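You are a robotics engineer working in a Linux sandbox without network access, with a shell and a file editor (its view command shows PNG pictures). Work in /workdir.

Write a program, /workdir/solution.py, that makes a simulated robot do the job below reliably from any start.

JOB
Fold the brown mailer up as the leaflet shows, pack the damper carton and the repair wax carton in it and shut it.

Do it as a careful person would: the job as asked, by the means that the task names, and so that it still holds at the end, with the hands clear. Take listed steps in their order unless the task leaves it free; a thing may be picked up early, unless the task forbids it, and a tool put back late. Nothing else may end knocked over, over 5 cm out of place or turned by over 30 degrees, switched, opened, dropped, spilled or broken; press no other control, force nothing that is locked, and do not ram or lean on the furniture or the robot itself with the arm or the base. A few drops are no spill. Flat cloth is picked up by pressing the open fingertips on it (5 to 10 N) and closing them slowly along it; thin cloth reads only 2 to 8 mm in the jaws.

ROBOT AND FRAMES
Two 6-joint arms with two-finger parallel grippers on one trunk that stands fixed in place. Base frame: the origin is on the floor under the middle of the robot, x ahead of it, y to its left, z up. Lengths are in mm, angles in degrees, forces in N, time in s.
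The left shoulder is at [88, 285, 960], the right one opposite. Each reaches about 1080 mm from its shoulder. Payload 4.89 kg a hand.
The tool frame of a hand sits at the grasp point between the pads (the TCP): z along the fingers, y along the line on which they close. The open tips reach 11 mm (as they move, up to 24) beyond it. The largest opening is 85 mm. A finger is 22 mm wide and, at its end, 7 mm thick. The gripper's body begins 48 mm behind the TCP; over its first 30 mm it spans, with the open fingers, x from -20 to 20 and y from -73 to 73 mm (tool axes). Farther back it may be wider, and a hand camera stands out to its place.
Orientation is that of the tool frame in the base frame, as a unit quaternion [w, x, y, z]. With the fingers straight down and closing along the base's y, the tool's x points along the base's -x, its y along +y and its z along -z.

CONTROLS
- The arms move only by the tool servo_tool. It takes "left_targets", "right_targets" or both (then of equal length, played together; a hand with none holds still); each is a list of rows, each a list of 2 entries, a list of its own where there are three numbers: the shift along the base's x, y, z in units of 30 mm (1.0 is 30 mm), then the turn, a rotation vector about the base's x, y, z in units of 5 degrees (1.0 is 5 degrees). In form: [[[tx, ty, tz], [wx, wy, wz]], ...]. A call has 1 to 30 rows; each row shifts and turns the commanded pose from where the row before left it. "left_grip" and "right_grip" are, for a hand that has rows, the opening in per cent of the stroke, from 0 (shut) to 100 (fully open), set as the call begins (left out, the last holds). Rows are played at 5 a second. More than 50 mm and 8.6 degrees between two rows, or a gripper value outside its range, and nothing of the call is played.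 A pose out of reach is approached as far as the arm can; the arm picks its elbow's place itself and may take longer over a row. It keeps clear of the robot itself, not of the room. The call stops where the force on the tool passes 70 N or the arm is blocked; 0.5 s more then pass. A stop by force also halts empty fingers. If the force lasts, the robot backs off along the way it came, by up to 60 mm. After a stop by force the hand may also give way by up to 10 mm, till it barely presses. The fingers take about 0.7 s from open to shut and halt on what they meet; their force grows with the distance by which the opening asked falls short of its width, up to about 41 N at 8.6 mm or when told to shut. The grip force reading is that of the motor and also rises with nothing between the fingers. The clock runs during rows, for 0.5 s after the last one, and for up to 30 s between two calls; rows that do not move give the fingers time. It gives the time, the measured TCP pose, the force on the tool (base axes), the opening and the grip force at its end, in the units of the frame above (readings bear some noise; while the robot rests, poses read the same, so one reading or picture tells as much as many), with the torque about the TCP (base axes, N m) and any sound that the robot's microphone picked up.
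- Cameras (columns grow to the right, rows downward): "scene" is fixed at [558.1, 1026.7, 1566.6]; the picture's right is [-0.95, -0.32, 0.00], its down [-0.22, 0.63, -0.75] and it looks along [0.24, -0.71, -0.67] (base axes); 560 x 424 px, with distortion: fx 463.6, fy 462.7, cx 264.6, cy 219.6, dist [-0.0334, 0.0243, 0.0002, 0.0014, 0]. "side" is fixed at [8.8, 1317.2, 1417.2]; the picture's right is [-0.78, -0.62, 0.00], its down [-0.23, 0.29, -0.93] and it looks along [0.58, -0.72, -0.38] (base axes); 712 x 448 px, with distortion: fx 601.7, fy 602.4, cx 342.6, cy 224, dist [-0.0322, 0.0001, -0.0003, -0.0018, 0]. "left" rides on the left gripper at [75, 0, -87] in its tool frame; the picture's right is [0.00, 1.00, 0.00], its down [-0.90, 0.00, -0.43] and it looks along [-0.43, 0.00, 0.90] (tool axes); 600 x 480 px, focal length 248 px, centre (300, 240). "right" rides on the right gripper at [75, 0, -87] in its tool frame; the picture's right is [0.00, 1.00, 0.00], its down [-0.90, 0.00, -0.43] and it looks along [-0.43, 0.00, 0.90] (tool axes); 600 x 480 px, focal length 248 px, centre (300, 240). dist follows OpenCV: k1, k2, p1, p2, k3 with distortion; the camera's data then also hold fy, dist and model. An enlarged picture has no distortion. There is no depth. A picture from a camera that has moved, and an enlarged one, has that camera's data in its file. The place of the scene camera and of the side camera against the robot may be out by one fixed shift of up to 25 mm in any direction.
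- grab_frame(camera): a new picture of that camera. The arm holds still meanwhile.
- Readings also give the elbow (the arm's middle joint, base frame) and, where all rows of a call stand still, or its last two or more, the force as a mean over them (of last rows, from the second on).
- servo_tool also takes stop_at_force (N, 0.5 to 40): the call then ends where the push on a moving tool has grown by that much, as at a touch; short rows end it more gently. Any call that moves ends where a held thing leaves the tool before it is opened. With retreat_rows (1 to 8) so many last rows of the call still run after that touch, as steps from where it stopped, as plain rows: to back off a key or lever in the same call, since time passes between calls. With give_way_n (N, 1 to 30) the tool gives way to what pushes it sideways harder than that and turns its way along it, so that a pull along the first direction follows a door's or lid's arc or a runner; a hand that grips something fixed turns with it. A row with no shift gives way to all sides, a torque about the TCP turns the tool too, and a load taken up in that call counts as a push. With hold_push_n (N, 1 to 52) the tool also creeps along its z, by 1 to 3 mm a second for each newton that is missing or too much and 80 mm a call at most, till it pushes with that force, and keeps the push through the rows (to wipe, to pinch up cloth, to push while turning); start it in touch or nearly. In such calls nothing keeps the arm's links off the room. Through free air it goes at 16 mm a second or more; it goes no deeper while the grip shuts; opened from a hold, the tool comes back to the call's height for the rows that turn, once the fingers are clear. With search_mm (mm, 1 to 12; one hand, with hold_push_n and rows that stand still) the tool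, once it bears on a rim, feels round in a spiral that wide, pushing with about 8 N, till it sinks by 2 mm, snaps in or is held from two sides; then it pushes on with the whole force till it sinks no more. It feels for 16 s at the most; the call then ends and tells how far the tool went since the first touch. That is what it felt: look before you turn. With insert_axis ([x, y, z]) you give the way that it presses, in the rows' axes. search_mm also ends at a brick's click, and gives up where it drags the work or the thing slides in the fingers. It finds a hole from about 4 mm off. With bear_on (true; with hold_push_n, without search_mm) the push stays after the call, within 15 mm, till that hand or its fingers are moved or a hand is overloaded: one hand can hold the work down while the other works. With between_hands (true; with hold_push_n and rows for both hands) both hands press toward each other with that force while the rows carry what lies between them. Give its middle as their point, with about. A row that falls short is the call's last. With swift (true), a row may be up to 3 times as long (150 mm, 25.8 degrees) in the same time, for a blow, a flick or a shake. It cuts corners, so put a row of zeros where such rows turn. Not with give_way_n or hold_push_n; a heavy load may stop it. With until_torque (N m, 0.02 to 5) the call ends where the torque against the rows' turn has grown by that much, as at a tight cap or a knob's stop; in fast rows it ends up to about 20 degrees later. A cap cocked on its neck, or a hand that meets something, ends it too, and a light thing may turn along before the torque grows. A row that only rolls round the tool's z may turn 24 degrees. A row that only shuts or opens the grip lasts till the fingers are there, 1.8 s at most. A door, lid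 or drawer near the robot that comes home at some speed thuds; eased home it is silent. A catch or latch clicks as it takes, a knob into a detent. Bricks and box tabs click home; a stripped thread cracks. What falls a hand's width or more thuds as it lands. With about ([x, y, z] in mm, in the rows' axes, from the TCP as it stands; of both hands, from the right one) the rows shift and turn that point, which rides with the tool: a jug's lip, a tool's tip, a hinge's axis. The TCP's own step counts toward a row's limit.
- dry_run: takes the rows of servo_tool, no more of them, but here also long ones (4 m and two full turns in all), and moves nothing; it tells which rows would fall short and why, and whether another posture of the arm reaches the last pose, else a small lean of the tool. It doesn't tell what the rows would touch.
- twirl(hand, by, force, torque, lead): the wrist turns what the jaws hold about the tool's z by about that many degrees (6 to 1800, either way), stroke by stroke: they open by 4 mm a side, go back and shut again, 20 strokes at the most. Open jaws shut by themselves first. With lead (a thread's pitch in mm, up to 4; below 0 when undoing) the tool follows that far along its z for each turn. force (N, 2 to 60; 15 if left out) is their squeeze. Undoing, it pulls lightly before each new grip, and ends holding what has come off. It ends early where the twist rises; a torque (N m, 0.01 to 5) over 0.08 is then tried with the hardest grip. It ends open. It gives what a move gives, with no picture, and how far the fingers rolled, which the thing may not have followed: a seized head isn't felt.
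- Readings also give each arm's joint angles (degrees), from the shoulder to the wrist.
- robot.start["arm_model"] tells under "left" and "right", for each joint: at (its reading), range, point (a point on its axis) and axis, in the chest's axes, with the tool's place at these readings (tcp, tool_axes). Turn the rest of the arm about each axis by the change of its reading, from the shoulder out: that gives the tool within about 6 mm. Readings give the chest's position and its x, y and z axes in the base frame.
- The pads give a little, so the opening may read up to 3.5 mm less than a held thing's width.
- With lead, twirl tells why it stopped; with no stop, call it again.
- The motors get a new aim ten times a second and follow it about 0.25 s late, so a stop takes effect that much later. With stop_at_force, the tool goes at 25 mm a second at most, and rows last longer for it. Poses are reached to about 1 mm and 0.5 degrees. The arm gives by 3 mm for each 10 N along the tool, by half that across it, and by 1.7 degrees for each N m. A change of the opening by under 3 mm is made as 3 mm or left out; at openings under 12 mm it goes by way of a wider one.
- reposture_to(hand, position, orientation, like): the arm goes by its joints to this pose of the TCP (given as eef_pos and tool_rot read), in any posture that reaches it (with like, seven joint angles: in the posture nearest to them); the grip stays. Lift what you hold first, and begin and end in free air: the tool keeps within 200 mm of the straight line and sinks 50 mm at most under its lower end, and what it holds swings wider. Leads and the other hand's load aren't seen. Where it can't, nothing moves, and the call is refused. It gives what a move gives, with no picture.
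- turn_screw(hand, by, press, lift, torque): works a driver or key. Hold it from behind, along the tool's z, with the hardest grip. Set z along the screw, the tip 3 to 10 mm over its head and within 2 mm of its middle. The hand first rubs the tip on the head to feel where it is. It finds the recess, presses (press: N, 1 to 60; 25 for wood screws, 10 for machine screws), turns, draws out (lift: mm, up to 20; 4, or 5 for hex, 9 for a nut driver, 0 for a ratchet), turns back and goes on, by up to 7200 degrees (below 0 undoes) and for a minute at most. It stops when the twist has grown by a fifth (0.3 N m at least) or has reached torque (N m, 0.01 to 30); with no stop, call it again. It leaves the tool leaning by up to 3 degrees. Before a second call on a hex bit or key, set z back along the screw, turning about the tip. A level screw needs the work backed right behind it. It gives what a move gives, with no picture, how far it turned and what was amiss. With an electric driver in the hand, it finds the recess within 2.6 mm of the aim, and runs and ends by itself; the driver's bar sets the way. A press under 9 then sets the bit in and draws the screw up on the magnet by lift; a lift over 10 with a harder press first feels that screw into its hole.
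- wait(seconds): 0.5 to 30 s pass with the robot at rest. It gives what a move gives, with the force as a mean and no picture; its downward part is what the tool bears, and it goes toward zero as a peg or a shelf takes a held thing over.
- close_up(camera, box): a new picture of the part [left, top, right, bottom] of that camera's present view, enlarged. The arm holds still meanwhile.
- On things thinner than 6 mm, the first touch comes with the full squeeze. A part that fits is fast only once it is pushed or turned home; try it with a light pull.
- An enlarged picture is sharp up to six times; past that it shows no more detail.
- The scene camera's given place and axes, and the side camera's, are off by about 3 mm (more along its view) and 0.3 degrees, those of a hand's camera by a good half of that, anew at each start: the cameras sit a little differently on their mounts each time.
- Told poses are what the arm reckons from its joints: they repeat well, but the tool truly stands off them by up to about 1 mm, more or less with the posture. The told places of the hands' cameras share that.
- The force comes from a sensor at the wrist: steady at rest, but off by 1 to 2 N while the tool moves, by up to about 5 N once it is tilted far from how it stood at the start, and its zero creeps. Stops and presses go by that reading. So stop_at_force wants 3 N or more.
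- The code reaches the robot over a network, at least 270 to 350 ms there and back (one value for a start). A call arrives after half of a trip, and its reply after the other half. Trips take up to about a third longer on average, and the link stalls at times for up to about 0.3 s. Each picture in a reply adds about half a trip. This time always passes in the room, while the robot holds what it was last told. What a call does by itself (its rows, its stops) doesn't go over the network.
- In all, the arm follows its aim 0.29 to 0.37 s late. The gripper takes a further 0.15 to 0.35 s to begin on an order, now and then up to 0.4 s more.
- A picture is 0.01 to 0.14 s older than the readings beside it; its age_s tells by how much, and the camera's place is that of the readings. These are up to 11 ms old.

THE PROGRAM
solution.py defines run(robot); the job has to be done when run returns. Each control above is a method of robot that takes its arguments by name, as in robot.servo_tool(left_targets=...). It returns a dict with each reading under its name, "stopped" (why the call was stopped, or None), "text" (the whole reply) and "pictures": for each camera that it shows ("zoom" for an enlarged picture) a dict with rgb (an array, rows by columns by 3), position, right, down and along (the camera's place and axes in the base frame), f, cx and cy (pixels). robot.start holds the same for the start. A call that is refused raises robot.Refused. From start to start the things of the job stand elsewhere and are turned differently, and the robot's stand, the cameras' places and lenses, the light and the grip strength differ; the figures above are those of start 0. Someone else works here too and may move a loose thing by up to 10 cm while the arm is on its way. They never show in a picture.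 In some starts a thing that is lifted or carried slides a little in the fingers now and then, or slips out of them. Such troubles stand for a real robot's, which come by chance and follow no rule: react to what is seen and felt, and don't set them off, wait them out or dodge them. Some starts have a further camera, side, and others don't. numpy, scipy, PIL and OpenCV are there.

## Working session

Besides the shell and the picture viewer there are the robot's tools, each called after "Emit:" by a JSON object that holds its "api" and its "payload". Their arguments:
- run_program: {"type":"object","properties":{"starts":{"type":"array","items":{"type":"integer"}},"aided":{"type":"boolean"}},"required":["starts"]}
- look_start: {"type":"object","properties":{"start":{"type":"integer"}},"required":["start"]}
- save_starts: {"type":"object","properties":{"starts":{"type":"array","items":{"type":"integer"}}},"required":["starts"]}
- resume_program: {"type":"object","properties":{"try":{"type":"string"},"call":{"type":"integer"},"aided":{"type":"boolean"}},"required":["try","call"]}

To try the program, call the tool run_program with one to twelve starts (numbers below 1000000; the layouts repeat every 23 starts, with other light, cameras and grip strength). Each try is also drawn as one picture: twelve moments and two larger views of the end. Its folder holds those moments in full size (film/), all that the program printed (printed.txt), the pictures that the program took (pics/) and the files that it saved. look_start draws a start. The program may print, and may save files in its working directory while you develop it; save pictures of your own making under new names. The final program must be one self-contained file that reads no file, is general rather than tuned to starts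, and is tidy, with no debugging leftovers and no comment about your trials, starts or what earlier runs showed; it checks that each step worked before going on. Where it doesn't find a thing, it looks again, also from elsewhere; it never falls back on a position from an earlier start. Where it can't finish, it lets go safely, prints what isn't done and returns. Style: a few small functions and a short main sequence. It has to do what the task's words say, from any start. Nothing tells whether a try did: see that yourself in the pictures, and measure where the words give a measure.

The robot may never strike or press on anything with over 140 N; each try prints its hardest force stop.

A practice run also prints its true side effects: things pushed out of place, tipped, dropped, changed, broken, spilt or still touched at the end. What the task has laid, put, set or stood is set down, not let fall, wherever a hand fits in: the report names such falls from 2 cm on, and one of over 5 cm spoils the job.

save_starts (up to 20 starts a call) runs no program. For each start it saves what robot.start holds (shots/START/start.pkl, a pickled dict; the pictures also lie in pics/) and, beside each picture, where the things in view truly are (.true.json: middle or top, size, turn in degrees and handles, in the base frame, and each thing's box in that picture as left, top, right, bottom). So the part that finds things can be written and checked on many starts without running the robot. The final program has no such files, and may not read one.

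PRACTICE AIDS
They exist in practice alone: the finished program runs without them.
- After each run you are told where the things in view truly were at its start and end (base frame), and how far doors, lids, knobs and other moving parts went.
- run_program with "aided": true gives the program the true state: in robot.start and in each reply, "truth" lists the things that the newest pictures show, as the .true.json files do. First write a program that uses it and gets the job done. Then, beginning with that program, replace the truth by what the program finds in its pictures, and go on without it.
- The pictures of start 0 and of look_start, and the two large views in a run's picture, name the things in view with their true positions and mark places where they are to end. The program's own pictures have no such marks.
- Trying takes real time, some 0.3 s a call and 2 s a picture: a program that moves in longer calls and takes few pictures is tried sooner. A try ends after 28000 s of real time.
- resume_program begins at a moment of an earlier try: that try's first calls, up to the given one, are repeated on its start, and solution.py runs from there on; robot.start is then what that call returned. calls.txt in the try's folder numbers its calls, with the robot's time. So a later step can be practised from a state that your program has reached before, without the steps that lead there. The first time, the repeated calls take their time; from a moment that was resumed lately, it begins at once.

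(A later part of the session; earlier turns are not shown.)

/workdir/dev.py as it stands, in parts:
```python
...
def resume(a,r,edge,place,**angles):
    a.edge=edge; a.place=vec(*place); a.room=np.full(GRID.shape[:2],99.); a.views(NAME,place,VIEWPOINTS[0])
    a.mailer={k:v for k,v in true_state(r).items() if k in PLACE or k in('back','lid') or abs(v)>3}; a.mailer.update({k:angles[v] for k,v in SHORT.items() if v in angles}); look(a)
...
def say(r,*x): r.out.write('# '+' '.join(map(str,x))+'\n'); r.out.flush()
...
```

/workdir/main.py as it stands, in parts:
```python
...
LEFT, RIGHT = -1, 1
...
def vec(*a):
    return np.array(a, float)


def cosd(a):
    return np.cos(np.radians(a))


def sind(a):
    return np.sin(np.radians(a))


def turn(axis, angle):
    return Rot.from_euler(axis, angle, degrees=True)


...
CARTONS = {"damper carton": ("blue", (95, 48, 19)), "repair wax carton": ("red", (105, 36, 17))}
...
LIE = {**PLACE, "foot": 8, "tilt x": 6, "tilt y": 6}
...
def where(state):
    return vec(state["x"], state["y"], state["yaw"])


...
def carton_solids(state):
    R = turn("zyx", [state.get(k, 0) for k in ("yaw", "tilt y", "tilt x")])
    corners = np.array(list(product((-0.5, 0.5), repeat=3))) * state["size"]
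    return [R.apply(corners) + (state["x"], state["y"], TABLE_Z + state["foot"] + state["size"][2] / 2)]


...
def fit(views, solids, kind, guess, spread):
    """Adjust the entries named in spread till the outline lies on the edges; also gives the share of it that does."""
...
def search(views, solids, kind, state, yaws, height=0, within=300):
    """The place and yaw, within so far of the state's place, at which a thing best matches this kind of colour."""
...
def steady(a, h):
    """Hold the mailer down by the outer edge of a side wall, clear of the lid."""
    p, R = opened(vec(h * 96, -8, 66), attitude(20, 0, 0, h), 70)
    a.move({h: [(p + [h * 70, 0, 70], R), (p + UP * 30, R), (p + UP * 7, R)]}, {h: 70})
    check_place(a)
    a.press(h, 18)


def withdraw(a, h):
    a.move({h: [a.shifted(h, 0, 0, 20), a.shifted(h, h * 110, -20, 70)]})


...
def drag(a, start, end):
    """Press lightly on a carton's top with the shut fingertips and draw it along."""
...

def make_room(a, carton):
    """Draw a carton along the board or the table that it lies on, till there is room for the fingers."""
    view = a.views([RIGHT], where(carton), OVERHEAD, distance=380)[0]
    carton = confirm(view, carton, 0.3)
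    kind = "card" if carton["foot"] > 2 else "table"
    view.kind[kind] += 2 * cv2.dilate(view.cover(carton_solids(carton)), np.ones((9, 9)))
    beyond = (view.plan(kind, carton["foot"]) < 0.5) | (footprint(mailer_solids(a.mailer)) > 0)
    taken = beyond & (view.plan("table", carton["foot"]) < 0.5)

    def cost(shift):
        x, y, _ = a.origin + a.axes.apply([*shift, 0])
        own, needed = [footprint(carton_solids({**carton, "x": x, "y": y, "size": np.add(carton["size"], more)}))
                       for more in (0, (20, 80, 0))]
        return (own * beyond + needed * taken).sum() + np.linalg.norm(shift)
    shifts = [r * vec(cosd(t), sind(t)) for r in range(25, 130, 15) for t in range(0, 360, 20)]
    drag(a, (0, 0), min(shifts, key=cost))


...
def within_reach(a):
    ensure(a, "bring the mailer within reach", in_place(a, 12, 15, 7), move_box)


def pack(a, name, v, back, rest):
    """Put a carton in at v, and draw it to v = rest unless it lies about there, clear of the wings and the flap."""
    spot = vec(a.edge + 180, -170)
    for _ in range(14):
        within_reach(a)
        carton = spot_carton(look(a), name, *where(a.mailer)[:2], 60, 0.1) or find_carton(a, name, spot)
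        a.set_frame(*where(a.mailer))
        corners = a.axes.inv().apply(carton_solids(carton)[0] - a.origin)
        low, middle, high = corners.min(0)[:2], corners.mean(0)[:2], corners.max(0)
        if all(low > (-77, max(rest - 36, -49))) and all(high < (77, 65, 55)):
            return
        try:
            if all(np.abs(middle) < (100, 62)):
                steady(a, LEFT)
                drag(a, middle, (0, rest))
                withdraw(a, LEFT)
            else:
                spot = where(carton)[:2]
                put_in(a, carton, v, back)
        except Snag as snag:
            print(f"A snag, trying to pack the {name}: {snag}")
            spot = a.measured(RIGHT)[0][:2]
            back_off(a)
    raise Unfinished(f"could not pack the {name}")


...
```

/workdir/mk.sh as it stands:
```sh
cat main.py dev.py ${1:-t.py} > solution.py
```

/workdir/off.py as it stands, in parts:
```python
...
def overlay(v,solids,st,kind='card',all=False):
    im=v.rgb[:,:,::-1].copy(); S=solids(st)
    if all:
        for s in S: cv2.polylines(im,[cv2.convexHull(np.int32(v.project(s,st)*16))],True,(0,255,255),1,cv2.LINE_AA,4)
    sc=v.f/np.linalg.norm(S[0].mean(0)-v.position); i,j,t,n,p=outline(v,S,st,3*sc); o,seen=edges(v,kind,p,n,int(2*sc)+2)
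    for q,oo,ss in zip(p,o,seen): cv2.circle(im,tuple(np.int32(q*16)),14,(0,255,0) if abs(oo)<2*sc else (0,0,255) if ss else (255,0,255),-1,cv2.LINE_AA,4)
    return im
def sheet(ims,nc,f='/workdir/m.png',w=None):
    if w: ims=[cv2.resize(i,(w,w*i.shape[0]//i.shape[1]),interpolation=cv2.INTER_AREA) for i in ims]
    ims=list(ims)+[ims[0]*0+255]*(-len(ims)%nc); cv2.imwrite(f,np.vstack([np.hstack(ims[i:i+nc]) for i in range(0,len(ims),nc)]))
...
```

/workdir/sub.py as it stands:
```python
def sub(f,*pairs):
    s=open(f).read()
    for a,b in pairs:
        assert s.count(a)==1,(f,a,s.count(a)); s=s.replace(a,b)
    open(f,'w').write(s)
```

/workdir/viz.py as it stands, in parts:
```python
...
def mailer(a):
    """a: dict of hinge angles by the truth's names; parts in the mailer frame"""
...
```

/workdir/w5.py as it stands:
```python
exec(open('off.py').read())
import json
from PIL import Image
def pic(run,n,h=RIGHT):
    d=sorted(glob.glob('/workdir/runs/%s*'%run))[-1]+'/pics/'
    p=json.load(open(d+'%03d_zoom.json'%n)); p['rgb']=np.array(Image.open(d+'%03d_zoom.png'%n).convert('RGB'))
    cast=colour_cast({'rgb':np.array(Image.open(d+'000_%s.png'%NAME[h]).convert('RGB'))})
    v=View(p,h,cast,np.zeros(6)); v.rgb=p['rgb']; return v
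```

View /workdir/m2.png

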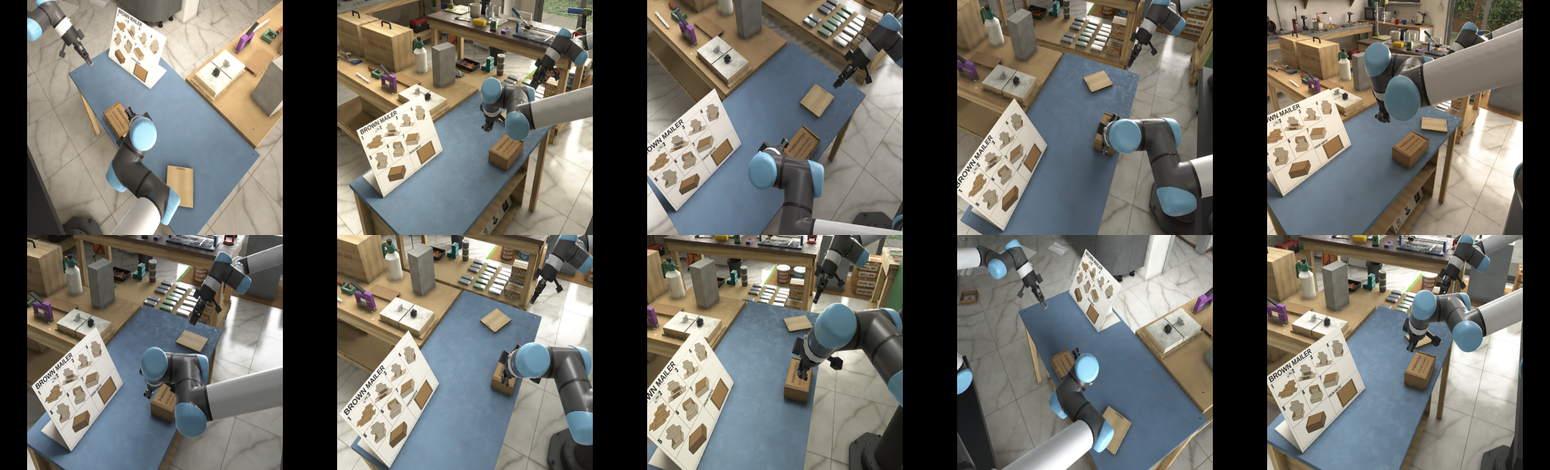

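```bash
cd /workdir && cat > w10.py <<'EOF'
exec(open('w5.py').read())
ims=[]; M={'x':662,'y':180,'yaw':-90}
for n in (275,291,307,323,339,355,371,387,402,418,434,450):
    views=[pic('065_start211',n,LEFT),pic('065_start211',n+1,RIGHT)]; name='damper carton'; ink,size=CARTONS[name]
    g=search(views,carton_solids,ink,{**M,'yaw':0,'size':size,'foot':8},range(0,180,5),24,60); row=[]
    for s in (0.01,6):
        LIE['tilt x']=LIE['tilt y']=s
        c,q=fit(views,carton_solids,'other',g,LIE); co=turn('z',90).apply(carton_solids(c)[0]-(662,180,740))
        row.append('mid%s yaw%.0f tilt%.0f,%.0f q%.2f lo%s hi%s'%(np.round(co.mean(0)),c['yaw'],c['tilt x'],c['tilt y'],q,np.round(co.min(0)[:2]),np.round(co.max(0))))
    print(n,'guess',np.round(where(g)),' | '.join(row))
    if n in (291,323,434,450): ims+=[overlay(v,carton_solids,c,'other',True) for v in views]
sheet([i[i.shape[0]//8:i.shape[0]*5//8,i.shape[1]//4:i.shape[1]*3//4] for i in ims],4,w=380)
EOF
python3 w10.py
```

```text
275 guess [658. 180.  90.] mid[-3. -1.  9.] yaw89 tilt-0,0 q0.77 lo[-51. -26.] hi[45. 23. 19.] | mid[-4. -1.  9.] yaw89 tilt-1,2 q0.75 lo[-52. -26.] hi[45. 24. 20.]
291 guess [682. 176.  85.] mid[-1. 25. 10.] yaw82 tilt0,0 q0.81 lo[-51.  -5.] hi[49. 55. 20.] | mid[ 0. 25. 10.] yaw83 tilt2,0 q0.84 lo[-50.  -5.] hi[50. 54. 21.]
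307 guess [682. 176.  85.] mid[-1. 25. 10.] yaw82 tilt0,0 q0.83 lo[-51.  -5.] hi[49. 55. 19.] | mid[-1. 25. 10.] yaw82 tilt0,0 q0.81 lo[-51.  -5.] hi[50. 55. 20.]
323 guess [686. 184.  85.] mid[-1. 26. 10.] yaw83 tilt-0,0 q0.83 lo[-51.  -3.] hi[49. 55. 20.] | mid[-2. 26. 10.] yaw83 tilt-1,0 q0.86 lo[-52.  -4.] hi[48. 55. 21.]
339 guess [686. 176.  85.] mid[-2. 27. 10.] yaw83 tilt0,0 q0.82 lo[-52.  -3.] hi[48. 56. 19.] | mid[-2. 27. 10.] yaw83 tilt-1,0 q0.85 lo[-52.  -3.] hi[48. 56. 20.]
355 guess [686. 176.  90.] mid[-2. 27. 10.] yaw84 tilt-0,-0 q0.77 lo[-51.  -2.] hi[48. 56. 20.] | mid[-2. 27. 10.] yaw83 tilt-1,-0 q0.81 lo[-52.  -2.] hi[48. 57. 20.]
371 guess [686. 176.  90.] mid[-2. 27. 10.] yaw84 tilt-0,-0 q0.79 lo[-51.  -1.] hi[48. 56. 20.] | mid[-2. 27. 10.] yaw84 tilt-1,-0 q0.80 lo[-52.  -2.] hi[48. 56. 21.]
387 guess [686. 176.  90.] mid[-1. 28. 11.] yaw84 tilt0,-0 q0.82 lo[-51.  -1.] hi[48. 56. 20.] | mid[-1. 28. 11.] yaw84 tilt-0,-0 q0.77 lo[-51.  -1.] hi[48. 56. 20.]
402 guess [686. 176.  90.] mid[-2. 28. 10.] yaw86 tilt-0,-0 q0.82 lo[-51.   0.] hi[48. 55. 20.] | mid[-2. 28. 10.] yaw85 tilt-1,-0 q0.83 lo[-52.  -0.] hi[48. 56. 21.]
418 guess [686. 176.  90.] mid[-1. 29. 10.] yaw85 tilt-0,-0 q0.73 lo[-51.   1.] hi[48. 57. 20.] | mid[-1. 29. 10.] yaw85 tilt-0,-0 q0.73 lo[-51.   1.] hi[48. 57. 20.]
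434 guess [686. 176.  90.] mid[-2. 29. 10.] yaw86 tilt-0,-0 q0.77 lo[-51.   2.] hi[48. 57. 20.] | mid[-2. 29. 10.] yaw85 tilt-1,-0 q0.78 lo[-51.   1.] hi[47. 57. 21.]
450 guess [690. 176.  90.] mid[-2. 30. 10.] yaw86 tilt-0,-0 q0.78 lo[-50.   3.] hi[47. 57. 19.] | mid[-2. 31. 10.] yaw86 tilt-1,-1 q0.78 lo[-51.   3.] hi[47. 58. 20.]
```

View /workdir/m.png

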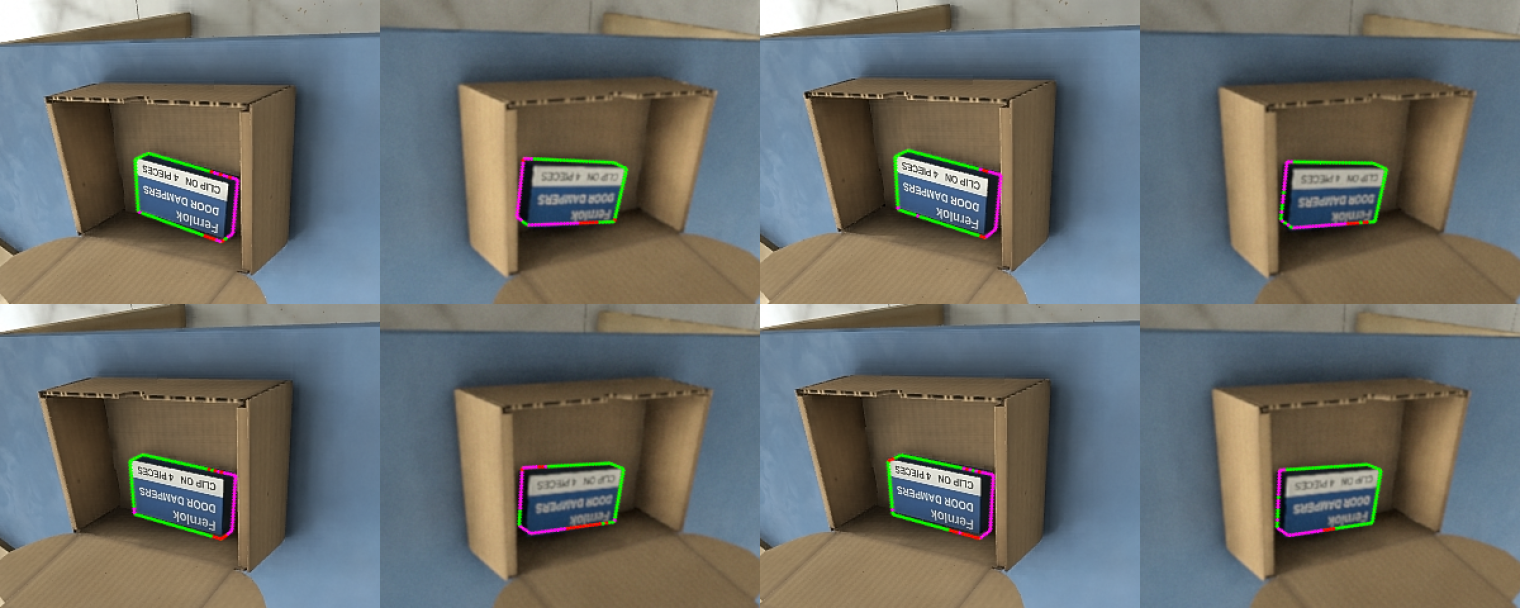

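```bash
cd /workdir && cp main.py old/main065.py && python3 - <<'EOF'
from sub import sub
sub('main.py',
('''def make_room(a, carton):''','''def square_up(a, carton, middle, v):
    """Draw a carton that is in the mailer to this v, by the end that lags behind."""
    skew = (carton["yaw"] - a.mailer["yaw"] + 90) % 180 - 90
    u = np.clip(-4 * skew, -22, 22)
    steady(a, LEFT)
    drag(a, middle + u * vec(cosd(skew), sind(skew)), (u, v))
    withdraw(a, LEFT)


def make_room(a, carton):'''),
('''    for _ in range(14):
        within_reach(a)''','''    for tries in range(14):
        within_reach(a)'''),
("max(rest - 36, -49)","max(rest - 35 - tries, -49)"),
('''                steady(a, LEFT)
                drag(a, middle, (0, rest))
                withdraw(a, LEFT)
''','''                square_up(a, carton, middle, rest)
'''))
EOF
cat > t.py <<'EOF'
def main(a, r):
    resume(a, r, 575, (660, 180, -90), fw=89, bw=89, l=-10, low=90, row=90, lwt=81, rwt=81, liw=98, riw=98, lfe=90, rfe=90, lbe=90, rbe=90)
    pack(a, "damper carton", v=1, back=-3, rest=36)
    say(r, 'left end test')
    steady(a, LEFT); drag(a, (-24, 26), (-22, 36)); withdraw(a, LEFT)
    pack(a, "repair wax carton", v=-16.5, back=0, rest=-13)
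EOF
sh mk.sh; awk '$4=="close_up"{printf "%s ",$1}' runs/065_start211/calls.txt | tr ' ' '\n' | awk '$1>205 && $1<275' | tr '\n' ' '; echo; sed -n 216,250p runs/065_start211/calls.txt | awk '{printf "%s:%s:%s ",$1,$2,substr($4,1,1)}'
```

```text
210 211 213 214 216 218 220 226 232 233 235 236 247 248 250 251 262 263 265 266 
216:505.2:c 217:507.2:s 218:507.6:c 219:510.8:s 220:511.1:c 221:514.1:s 222:516.7:s 223:518.5:s 224:522.5:s 225:523.6:s 226:524.0:c 227:528.1:s 228:530.3:s 229:532.2:s 230:534.4:s 231:538.0:s 232:538.3:c 233:538.8:c 234:547.1:s 235:547.5:c 236:548.0:c 237:550.6:s 238:553.5:s 239:556.2:s 240:559.6:s 241:561.2:s 242:564.8:s 243:567.8:s 244:569.2:s 245:570.8:s 246:574.2:s 247:574.6:c 248:575.1:c 249:580.4:s 250:580.7:c 
```

```bash
cd /workdir && ls && cat t.py && cat mk.sh && diff main.py old/main065.py
```

```text
__pycache__
chk.py
ck.py
core.py
dev.py
eq.py
flow.py
m.png
m2.png
main.py
mk.sh
mont.py
off.py
old
pics
rect.py
runs
shots
show.py
sight.py
solution.py
start0
steps.py
sub.py
sum.py
sum.sh
t.py
tr.sh
viz.py
w1.py
w10.py
w2.py
w3.py
w4.py
w5.py
w6.py
w7.py
w8.py
w9.py
def main(a, r):
    resume(a, r, 575, (660, 180, -90), fw=89, bw=89, l=-10, low=90, row=90, lwt=81, rwt=81, liw=98, riw=98, lfe=90, rfe=90, lbe=90, rbe=90)
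    pack(a, "damper carton", v=1, back=-3, rest=36)
    say(r, 'left end test')
    steady(a, LEFT); drag(a, (-24, 26), (-22, 36)); withdraw(a, LEFT)
    pack(a, "repair wax carton", v=-16.5, back=0, rest=-13)
cat main.py dev.py ${1:-t.py} > solution.py
911,919d910
< def square_up(a, carton, middle, v):
<     """Draw a carton that is in the mailer to this v, by the end that lags behind."""
<     skew = (carton["yaw"] - a.mailer["yaw"] + 90) % 180 - 90
<     u = np.clip(-4 * skew, -22, 22)
<     steady(a, LEFT)
<     drag(a, middle + u * vec(cosd(skew), sind(skew)), (u, v))
<     withdraw(a, LEFT)
< 
< 
1094c1085
<     for tries in range(14):
---
>     for _ in range(14):
1100c1091
<         if all(low > (-77, max(rest - 35 - tries, -49))) and all(high < (77, 65, 55)):
---
>         if all(low > (-77, max(rest - 36, -49))) and all(high < (77, 65, 55)):
1104c1095,1097
<                 square_up(a, carton, middle, rest)
---
>                 steady(a, LEFT)
>                 drag(a, middle, (0, rest))
>                 withdraw(a, LEFT)
```

```bash
cd /workdir && sed -n 1,420p main.py
```

```text
"""Fold the brown mailer up, pack the damper carton and the repair wax carton in it, and shut it.

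The hand cameras measure the mailer by fitting a model of its panels to their pictures. One hand holds it while
the other folds. After each step the program looks again, and repeats the step if it has not worked.
Lengths are in mm, angles in degrees, forces in N. A pose is that of the shut fingertips: (point, rotation).
"""
import re
from contextlib import suppress
from itertools import product

import cv2
import numpy as np
from scipy.spatial.transform import Rotation as Rot

LEFT, RIGHT = -1, 1
NAME = {LEFT: "left", RIGHT: "right"}
TABLE_Z = 740.0
CARD = 3.0  # thickness of the mailer's card
TIP = 24.0  # from the TCP to the shut fingertips
UP = np.array([0.0, 0.0, 1.0])


class Snag(Exception):
    """A step went wrong in a way that another try may mend."""


class Unfinished(Exception):
    """The job can't be taken further."""


# ---------------------------------------------------------------- Poses and arms

def vec(*a):
    return np.array(a, float)


def cosd(a):
    return np.cos(np.radians(a))


def sind(a):
    return np.sin(np.radians(a))


def turn(axis, angle):
    return Rot.from_euler(axis, angle, degrees=True)


def steps(first, last, by=9):
    return np.linspace(first, last, int(abs(last - first) // by) + 2)


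def attitude(lean=0, toward=0, cam=-90, side=RIGHT):
    """Fingers down, camera at azimuth cam, then the wrist leant toward an azimuth; mirrored for the left."""
    if side == LEFT:
        toward, cam = 180 - toward, 180 - cam
    down = turn("z", cam) * turn("x", 180)
    return Rot.from_rotvec(vec(-sind(toward), cosd(toward), 0) * lean, degrees=True) * down


def opened(point, R, width):
    """Pose at which the fingertips, which draw back as they open, are to both sides of point."""
    return point + R.apply(UP) * (57.2 - np.sqrt(57.5 ** 2 - (width / 2 - 5.7) ** 2)), R


def touching(point, normal, R):
    """Pose at which the shut fingertips' corner just meets the plane through point."""
    n = np.abs(R.inv().apply(normal))
    return point + np.asarray(normal) * (11 * n[0] + 7.3 * n[1] - 2.5 * min(n[0], n[2])), R


class Arms:
    """Both arms, moved by poses that are given in a work frame on the table."""

    def __init__(self, robot):
        self.robot, self.last = robot, robot.start
        self.aim = {h: self.measured(h) for h in NAME}
        self.holding, self.anchor, self.clicks = set(), LEFT, 0
        self.set_frame(0, 0, 0)

    def set_frame(self, x, y, yaw):
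        self.origin, self.axes = vec(x, y, TABLE_Z), turn("z", yaw)

    def local(self, pose):
        return self.axes.inv().apply(pose[0] - self.origin), self.axes.inv() * pose[1]

    def measured(self, h):
        w, x, y, z = self.last[NAME[h] + "_tool_rot"]
        R = Rot.from_quat([x, y, z, w])
        return np.array(self.last[NAME[h] + "_eef_pos"]) + R.apply(UP * TIP), R

    def at(self, h):
        return self.local(self.measured(h))[0]

    def from_shoulder(self, h, point):
        """How far this point of the work frame lies from the arm's upright axis."""
        shoulder = self.robot.start["arm_model"][NAME[h]]["point"][0]
        return np.linalg.norm((self.origin + self.axes.apply(point) - shoulder)[:2])

    def width(self, h):
        return self.last[NAME[h] + "_width"]

    def shifted(self, h, *by):
        p, R = self.local(self.aim[h])
        return p + by, R

    def move(self, paths, grips=None, step=40, angle=8, **options):
        """Play waypoints {hand: pose or [poses]}; grips are openings in mm. Tells whether a touch ended it."""
        paths = {h: way if isinstance(way, list) else [way] for h, way in paths.items()}
        if "insert_axis" in options:
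            options["insert_axis"] = list(self.axes.apply(options["insert_axis"]))
        options.update({NAME[h] + "_grip": min(100.0, w / 0.85) for h, w in (grips or {}).items()})
        while any(paths.values()):
            paths = self._divide(paths, step, angle)
            rows = {NAME[h] + "_targets": [self._row(h, p) for p in way[:30]] for h, way in paths.items()}
            self.last = self.robot.servo_tool(**rows, **options)
            self.clicks += (self.last.get("heard") or "").count("click")
            stop, played = self.last["stopped"] or "", 30
            for h in paths:
                self._resync(h, bool(stop) or "hold_push_n" in options)
            if "left the tool" in stop and self.holding.isdisjoint(paths):  # fingers that only pressed came free
                played = int(re.search(r"row (\d+)", self.last["text"]).group(1)) - 1
            elif stop and ("stop_at_force" not in options or "left the tool" in stop):
                raise Snag(stop)
            elif stop:
                return True
            paths = {h: way[played:] for h, way in paths.items()}
        return False

    def stay(self, h, rows, width=None, **options):
        grips = None if width is None else {h: width}
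        for left in range(rows, 0, -30):
            self.move({h: [self.shifted(h, 0, 0, 0)] * min(left, 30)}, grips, **options)

    def bear_down(self, h, force):
        """Push down with this force, and keep it up while the other hand works."""
        self.anchor = h
        self.stay(h, 6, hold_push_n=force, bear_on=True, insert_axis=-UP)

    def press(self, h, force):
        """Lower the hand till it touches, then bear down."""
        if not self.move({h: self.shifted(h, 0, 0, -16)}, stop_at_force=4):
            raise Snag("nothing is under the hand")
        self.bear_down(h, force)

    def _divide(self, paths, step, angle):
        """Fill in poses between the waypoints, so that no row is longer than step and angle."""
        out = {h: [self.local(self.aim[h])] for h in paths}
        for k in range(max(map(len, paths.values()))):
            legs = {}
            for h, way in paths.items():
                (p0, R0), (p1, R1) = out[h][-1], way[min(k, len(way) - 1)]
                legs[h] = p0, R0, p1 - p0, (R1 * R0.inv()).as_rotvec(degrees=True)
            n = max(max(np.linalg.norm(d) / step, np.linalg.norm(w) / angle, 1) for _, _, d, w in legs.values())
            for t in np.linspace(0, 1, int(np.ceil(n - 1e-6)) + 1)[1:]:
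                for h, (p, R, d, w) in legs.items():
                    out[h].append((p + d * t, Rot.from_rotvec(w * t, degrees=True) * R))
        return {h: way[1:] for h, way in out.items()}

    def _row(self, h, pose):
        p0, R0 = self.aim[h]
        p1, R1 = self.aim[h] = self.origin + self.axes.apply(pose[0]), self.axes * pose[1]
        shift = p1 - R1.apply(UP * TIP) - p0 + R0.apply(UP * TIP)
        return [list(shift / 30), list((R1 * R0.inv()).as_rotvec(degrees=True) / 5)]

    def _resync(self, h, lost):
        """Follow the servo's own aim, which a stop or a force-held push leaves elsewhere."""
        p, R = self.measured(h)
        f = np.array(self.last[NAME[h] + "_force"])
        if lost:
            z, kept = R.apply(UP), (R * self.aim[h][1].inv()).magnitude() < 0.04
            self.aim[h] = p - 0.15 * (f + z * (f @ z)), self.aim[h][1] if kept else R
        elif np.linalg.norm(f) < 2.5 and np.linalg.norm(p - self.aim[h][0]) > 2.5:
            self.aim[h] = p, R


# ---------------------------------------------------------------- The shape of things
# A thing's state is a dict of x, y and yaw, with the angle of each crease or a carton's height and tilt.

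def band(half, length, end=None):
    return [(-half, 0), (half, 0), (end or half, length), (-(end or half), length)]


EAR = [(2.5, 0), (2.5, 49), (6, 52), (44.5, 52), (58.5, 27), (60.5, 0)]
WING = [(2, 0), (4, 10), (7.5, 18), (14, 27), (23, 36), (35, 45), (48, 53), (83, 53), (102, 0)]
FLAP = [(-77, 0), (77, 0), (77, 38), (72, 50), (58, 56.5), (-58, 56.5), (-72, 50), (-77, 38)]
# name: parent, a point of the crease on it, the way the panel leaves it, outline (along the crease, away from it)
PANELS = {"floor": ("table", (0, -56.5), 0, band(93, 113)),
          "front": ("floor", (0, 0), 180, band(90, 62)),
          "back": ("floor", (0, 113), 0, band(90, 63.3)),
          "lid": ("back", (0, 63.3), 0, band(82, 108.5)),
          "flap": ("lid", (0, 108.5), 0, FLAP)}
for side in NAME:
    PANELS.update({
        ("front ear", side): ("front", (-side * 90, 0), side * 90, [(side * a, b) for a, b in EAR]),
        ("back ear", side): ("back", (side * 90, 0), -side * 90, [(-side * a, b) for a, b in EAR]),
        ("wing", side): ("lid", (side * 82, 0), -side * 90, [(-side * a, b) for a, b in WING]),
        ("outer", side): ("floor", (side * 93, 56.5), -side * 90, band(57.5, 63)),
        ("top", side): (("outer", side), (0, 63), 0, band(53.5, 6.4)),
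        ("inner", side): (("top", side), (0, 6.4), 0, band(53.5, 60, 51)),
        ("front tab", side): (("inner", side), (side * 30, 60), 0, band(11, 3)),
        ("back tab", side): (("inner", side), (-side * 30, 60), 0, band(11, 3))})
CARTONS = {"damper carton": ("blue", (95, 48, 19)), "repair wax carton": ("red", (105, 36, 17))}
PLACE = {"x": 20, "y": 20, "yaw": 6}  # how far a fit is free to stray from its first guess
LIE = {**PLACE, "foot": 8, "tilt x": 6, "tilt y": 6}
CELL = 4.0
GRID = np.dstack(np.meshgrid(np.arange(350, 1300, CELL), np.arange(-700, 800, CELL)))


def where(state):
    return vec(state["x"], state["y"], state["yaw"])


def placing(point, yaw, fold=0):
    c, s, cf, sf = cosd(yaw), sind(yaw), cosd(fold), sind(fold)
    return np.c_[[[c, -s * cf, s * sf], [s, c * cf, -c * sf], [0, sf, cf], [0, 0, 0]], (*point, 1)]


def slab(frame, corners, thickness):
    return np.array([(a, b, z * thickness, 1) for a, b in corners for z in (-0.5, 0.5)]) @ frame[:3].T


def mailer_solids(state):
    frames = {"table": placing((state["x"], state["y"], TABLE_Z + CARD / 2), state["yaw"])}
    for name, (parent, point, way, _) in PANELS.items():
        frames[name] = frames[parent] @ placing((*point, 0), way, state.get(name, 0))
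    return [slab(frames[name], panel[3], CARD) for name, panel in PANELS.items()]


def carton_solids(state):
    R = turn("zyx", [state.get(k, 0) for k in ("yaw", "tilt y", "tilt x")])
    corners = np.array(list(product((-0.5, 0.5), repeat=3))) * state["size"]
    return [R.apply(corners) + (state["x"], state["y"], TABLE_Z + state["foot"] + state["size"][2] / 2)]


def fill(polygons, shape):
    mask = np.zeros(shape, np.float32)
    for p in polygons:
        cv2.fillConvexPoly(mask, cv2.convexHull(np.int32(np.clip(p, -5000, 5000) * 16)), 1, shift=4)
    return mask


def footprint(solids):
    return fill([(s[:, :2] - GRID[0, 0]) / CELL for s in solids], GRID.shape[:2])


# ---------------------------------------------------------------- Measuring in pictures

def sample(image, pixels):
    return cv2.remap(image, pixels.astype(np.float32), None, cv2.INTER_LINEAR)


def colour_cast(picture):
    """The camera's tint, read off the black body of its own gripper."""
    return np.log(picture["rgb"][430:470, 240:360].mean((0, 1)) + 4.0)


class View:
    """A hand camera's picture, sorted into kinds of colour: 1 is of that kind, -1 is not, 0 is not known."""

    def __init__(self, picture, hand, cast, mount):
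        self.hand, self.mount, self.position = hand, mount, np.array(picture["position"])
        self.axes = np.array([picture[k] for k in ("right", "down", "along")])
        self.f, self.centre = picture["f"], vec(picture["cx"], picture["cy"]) - 0.5
        rgb = cv2.GaussianBlur(picture["rgb"].astype(np.float32), (0, 0), 0.8)
        r, g, b = np.moveaxis(np.log(rgb + 4) - cast + cast.mean(), 2, 0)
        warm, red = r - b, r + b - 2 * g
        self.hue = np.dstack([warm, red]).astype(np.float32)
        card, table = (warm > 0.17) & (red < 0.15), (warm < -0.2) & (warm > -0.56)
        light = rgb.max(2) / np.percentile(rgb.max(2), 65)
        known = light > np.where(np.hypot(warm, red) < 0.25, 0.55, 0.2)
        inks = {k: cv2.morphologyEx(cv2.medianBlur(np.uint8(v & known), 3), cv2.MORPH_CLOSE, np.ones((9, 9)))
                for k, v in (("red", red > 0.28), ("blue", warm < -0.56))}
        other = cv2.medianBlur(np.uint8(~card & ~table), 5) | inks["red"] | inks["blue"]
        self.kind = {k: np.float32(np.where(v, 1, -1) * known)
                     for k, v in (("card", card), ("table", table), ("other", other))}
        self.kind.update({k: self.kind["other"] + 2 * ink for k, ink in inks.items()})

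    def project(self, points, state=()):
        """Pixels of these points; a state may hold further errors of the camera's mount."""
        off = self.mount + [state[self.hand, k] if (self.hand, k) in state else 0 for k in range(6)]
        q = (points - self.position) @ self.axes.T
        q = q + off[:3] + np.cross(np.radians(off[3:]), q)
        return self.centre + self.f * q[..., :2] / np.maximum(q[..., 2:], 1)

    def cover(self, solids, state=()):
        return fill([self.project(s, state) for s in solids], self.hue.shape[:2])

    def plan(self, kind, height=0):
        """A kind of colour as it lies on a level plane, over the cells of GRID."""
        return sample(self.kind[kind], self.project(np.dstack([GRID, np.full(GRID.shape[:2], TABLE_Z + height)])))

    def set_backdrop(self, room):
        """Card colour is a sure sign of the mailer only in front of table that is known to be bare."""
        rows, columns = np.indices(self.hue.shape[:2])
        rays = np.dstack([columns - self.centre[0], rows - self.centre[1], np.full(rows.shape, self.f)]) @ self.axes
        spots = self.position[:2] + rays[..., :2] * (TABLE_Z - self.position[2]) / np.minimum(rays[..., 2:], -1)
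        self.kind["mailer"] = np.minimum(self.kind["card"], sample(room, (spots - GRID[0, 0]) / CELL) > 20)


def outline(view, solids, state, gap):
    """Points on a thing's outline in a view: corners i and j, the share t between them, outward normal, pixel."""
    found, first = [], 0
    for solid in solids:
        p = view.project(solid, state)
        hull = cv2.convexHull(np.float32(p), returnPoints=False)[:, 0]
        for i, j in zip(hull, np.roll(hull, -1)):
            d = p[j] - p[i]
            n = min(int(np.linalg.norm(d) / gap), 200)
            normal = vec(d[1], -d[0]) / (np.linalg.norm(d) + 1e-9)
            found += [(first + i, first + j, t, *normal, *(p[i] + t * d)) for t in (np.arange(n) + 0.5) / max(n, 1)]
        first += len(p)
    found = np.array(found).reshape(-1, 7)
    beyond = found[:, None, 5:] + found[:, None, 3:5] * vec(2.5, 5)[:, None]
    found = found[sample(view.cover(solids, state), beyond).max(1) < 0.5]
    return found[:, 0].astype(int), found[:, 1].astype(int), found[:, 2:3], found[:, 3:5], found[:, 5:]


def edges(view, kind, points, normals, reach):
    """How far along each normal the kind of colour ends (nan where it doesn't), and whether that can be seen."""
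    along = np.arange(-reach - 4, reach + 5.0)
    pixels = points[:, None] + normals[:, None] * along[:, None]
    sort, hue = sample(view.kind[kind], pixels), sample(view.hue, pixels)
    step = np.linalg.norm(hue[:, 2:-6] + hue[:, 3:-5] - hue[:, 5:-3] - hue[:, 6:-2], axis=2)
    ends = (sort[:, :-8] + sort[:, 1:-7] > 0.9) & (sort[:, 7:-1] + sort[:, 8:] < -0.9)
    best = np.argmax(step * ends / (1 + (along[4:-4] / reach) ** 2), axis=1)
    rows, k = np.arange(len(best)), np.clip(best, 1, 2 * reach - 1)
    a, b, c = step[rows, k - 1], step[rows, k], step[rows, k + 1]
    offset = k - reach + np.clip((c - a) / 2 / np.maximum(2 * b - a - c, 1e-3), -1, 1)
    return np.where(ends[rows, best], offset, np.nan), np.abs(sort[:, [reach, -reach - 1]]).min(1) > 0.5


def fit(views, solids, kind, guess, spread):
    """Adjust the entries named in spread till the outline lies on the edges; also gives the share of it that does."""
    state, names = dict(guess), list(spread)
    weight = 1 / vec(*spread.values(), 1)  # the last unknown is a blur of all edges outward
    for reach in (12, 12, 8, 5, 3, 3, 2):
        nudged = [state] + [{**state, k: state.get(k, 0) + 0.2} for k in names]
        shapes = [solids(s) for s in nudged]
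        A, b, hits = [np.diag(weight)], [vec(*[guess.get(k, 0) - state.get(k, 0) for k in names], 0) * weight], []
        for view in views:
            scale = view.f / np.linalg.norm(shapes[0][0].mean(0) - view.position)
            i, j, t, normals, points = outline(view, shapes[0], state, 3 * scale)
            offset, seen = edges(view, kind, points, normals, int(reach * scale) + 2)
            corners = np.array([view.project(np.vstack(shape), s) for shape, s in zip(shapes, nudged)])
            moves = (corners[1:] - corners[0]) / 0.2 / scale
            slopes = np.c_[((moves[:, i] * (1 - t) + moves[:, j] * t) * normals).sum(2).T, np.ones(len(t))]
            miss = np.nan_to_num(offset / scale, nan=1e6)
            w = 0.7 / np.sqrt(1 + (3 * miss / reach) ** 2) * (miss < 1e6)
            A, b = A + [slopes * w[:, None]], b + [miss * w]
            hits += list(np.abs(miss[seen]) < 2)
        change = np.linalg.lstsq(np.vstack(A), np.concatenate(b), rcond=None)[0]
        state.update({k: state.get(k, 0) + d for k, d in zip(names, change)})
    return state, sum(hits) / (len(hits) + 5)


def search(views, solids, kind, state, yaws, height=0, within=300):
    """The place and yaw, within so far of the state's place, at which a thing best matches this kind of colour."""
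    plans, best = [view.plan(kind, height) for view in views], []
    too_far = np.linalg.norm(GRID - where(state)[:2], axis=2) > within
    for yaw in yaws:
        score = -1e6 * too_far
        for view, plan in zip(views, plans):
            rays = [s - view.position for s in solids({**state, "yaw": yaw})]
            flat = [view.position[:2] + d[:, :2] * (TABLE_Z + height - view.position[2]) / d[:, 2:] for d in rays]
            mask = fill([(p - where(state)[:2]) / CELL + 80 for p in flat], (161, 161))
            score += cv2.filter2D(plan, -1, mask - 0.85 * cv2.blur(mask, (11, 11)), borderType=cv2.BORDER_CONSTANT)
        best.append((score.max(), *GRID.reshape(-1, 2)[score.argmax()], yaw))
    return {**state, **dict(zip(PLACE, max(best)[1:]))}


def search_mailer(views, state, turns=range(-48, 49, 4)):
    return search(views, mailer_solids, "card", state, np.add(state["yaw"], turns))


def scan(views, state, crease):
    """The angle of a crease at which the mailer covers most card and least else; in doubt, the one expected."""
    def score(angle):
        solids = mailer_solids({**state, crease: angle})
        area = sum((v.cover(solids) * v.kind["mailer"]).sum() * (400 / v.f) ** 2 for v in views)
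        return area - min(15 * abs(angle - state.get(crease, 0)), 400)
    return max(np.arange(state.get(crease, 0) + 24, -52 if "ear" in str(crease) else -25, -3), key=score)


def locate(views, state, worked):
    """Fit the mailer's place, and the angles of the back wall, the lid and the creases just worked."""
    creases = [c for c in ("back", "lid", "back") if c in state] + list(worked)
    for crease in creases:
        state = {**state, crease: scan(views, state, crease)}
    fitted, share = fit(views, mailer_solids, "card", state, {**PLACE, **{c: 5 for c in PANELS if c in state}})
    return {**state, **{k: fitted[k] for k in (*PLACE, *creases)}}, share


def spot_carton(views, name, x, y, within, least):
    """The carton, if the views show its ink, and at least this share of its outline, within so far of x, y."""
    ink, size = CARTONS[name]
    guess = {"x": x, "y": y, "yaw": 0, "size": size, "foot": 8}
    guess = search(views, carton_solids, ink, guess, range(0, 180, 5), 24, within)
    carton, share = fit(views, carton_solids, "other", guess, LIE)
    inked = np.concatenate([v.kind[ink][v.cover(carton_solids(carton)) > 0] > 1.5 for v in views])
    return carton if share > least and inked.sum() > 0.25 * len(inked) + 100 else None


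def table_edge(views, x, y):
    """The x at which the table ends toward the robot, looked for near this x and to both sides of y."""
    line, found = np.array([(x, y + k, TABLE_Z) for k in range(-300, 301, 5)]), []
    for view in views:
        points = view.project(line)
        outward = view.project(line - (1, 0, 0)) - points
        scale = np.linalg.norm(outward, axis=1) + 1e-9
        found += list(x - edges(view, "table", points, outward / scale[:, None], 12)[0] / scale)
    return np.nanmedian(found) if np.isfinite(found).sum() > 30 else np.nan


# ---------------------------------------------------------------- Looking round
# A viewpoint is a hand's attitude: its lean, the way it leans and the way its camera stands out.

VIEWPOINTS = [(38, -25, -90), (24, -50, -90), (32, 0, 0), (32, 0, 180)]
OVERHEAD = (14, -45, -90)
WIDE, NEAR = [0, 0, 600, 450], [100, 0, 500, 300]
```

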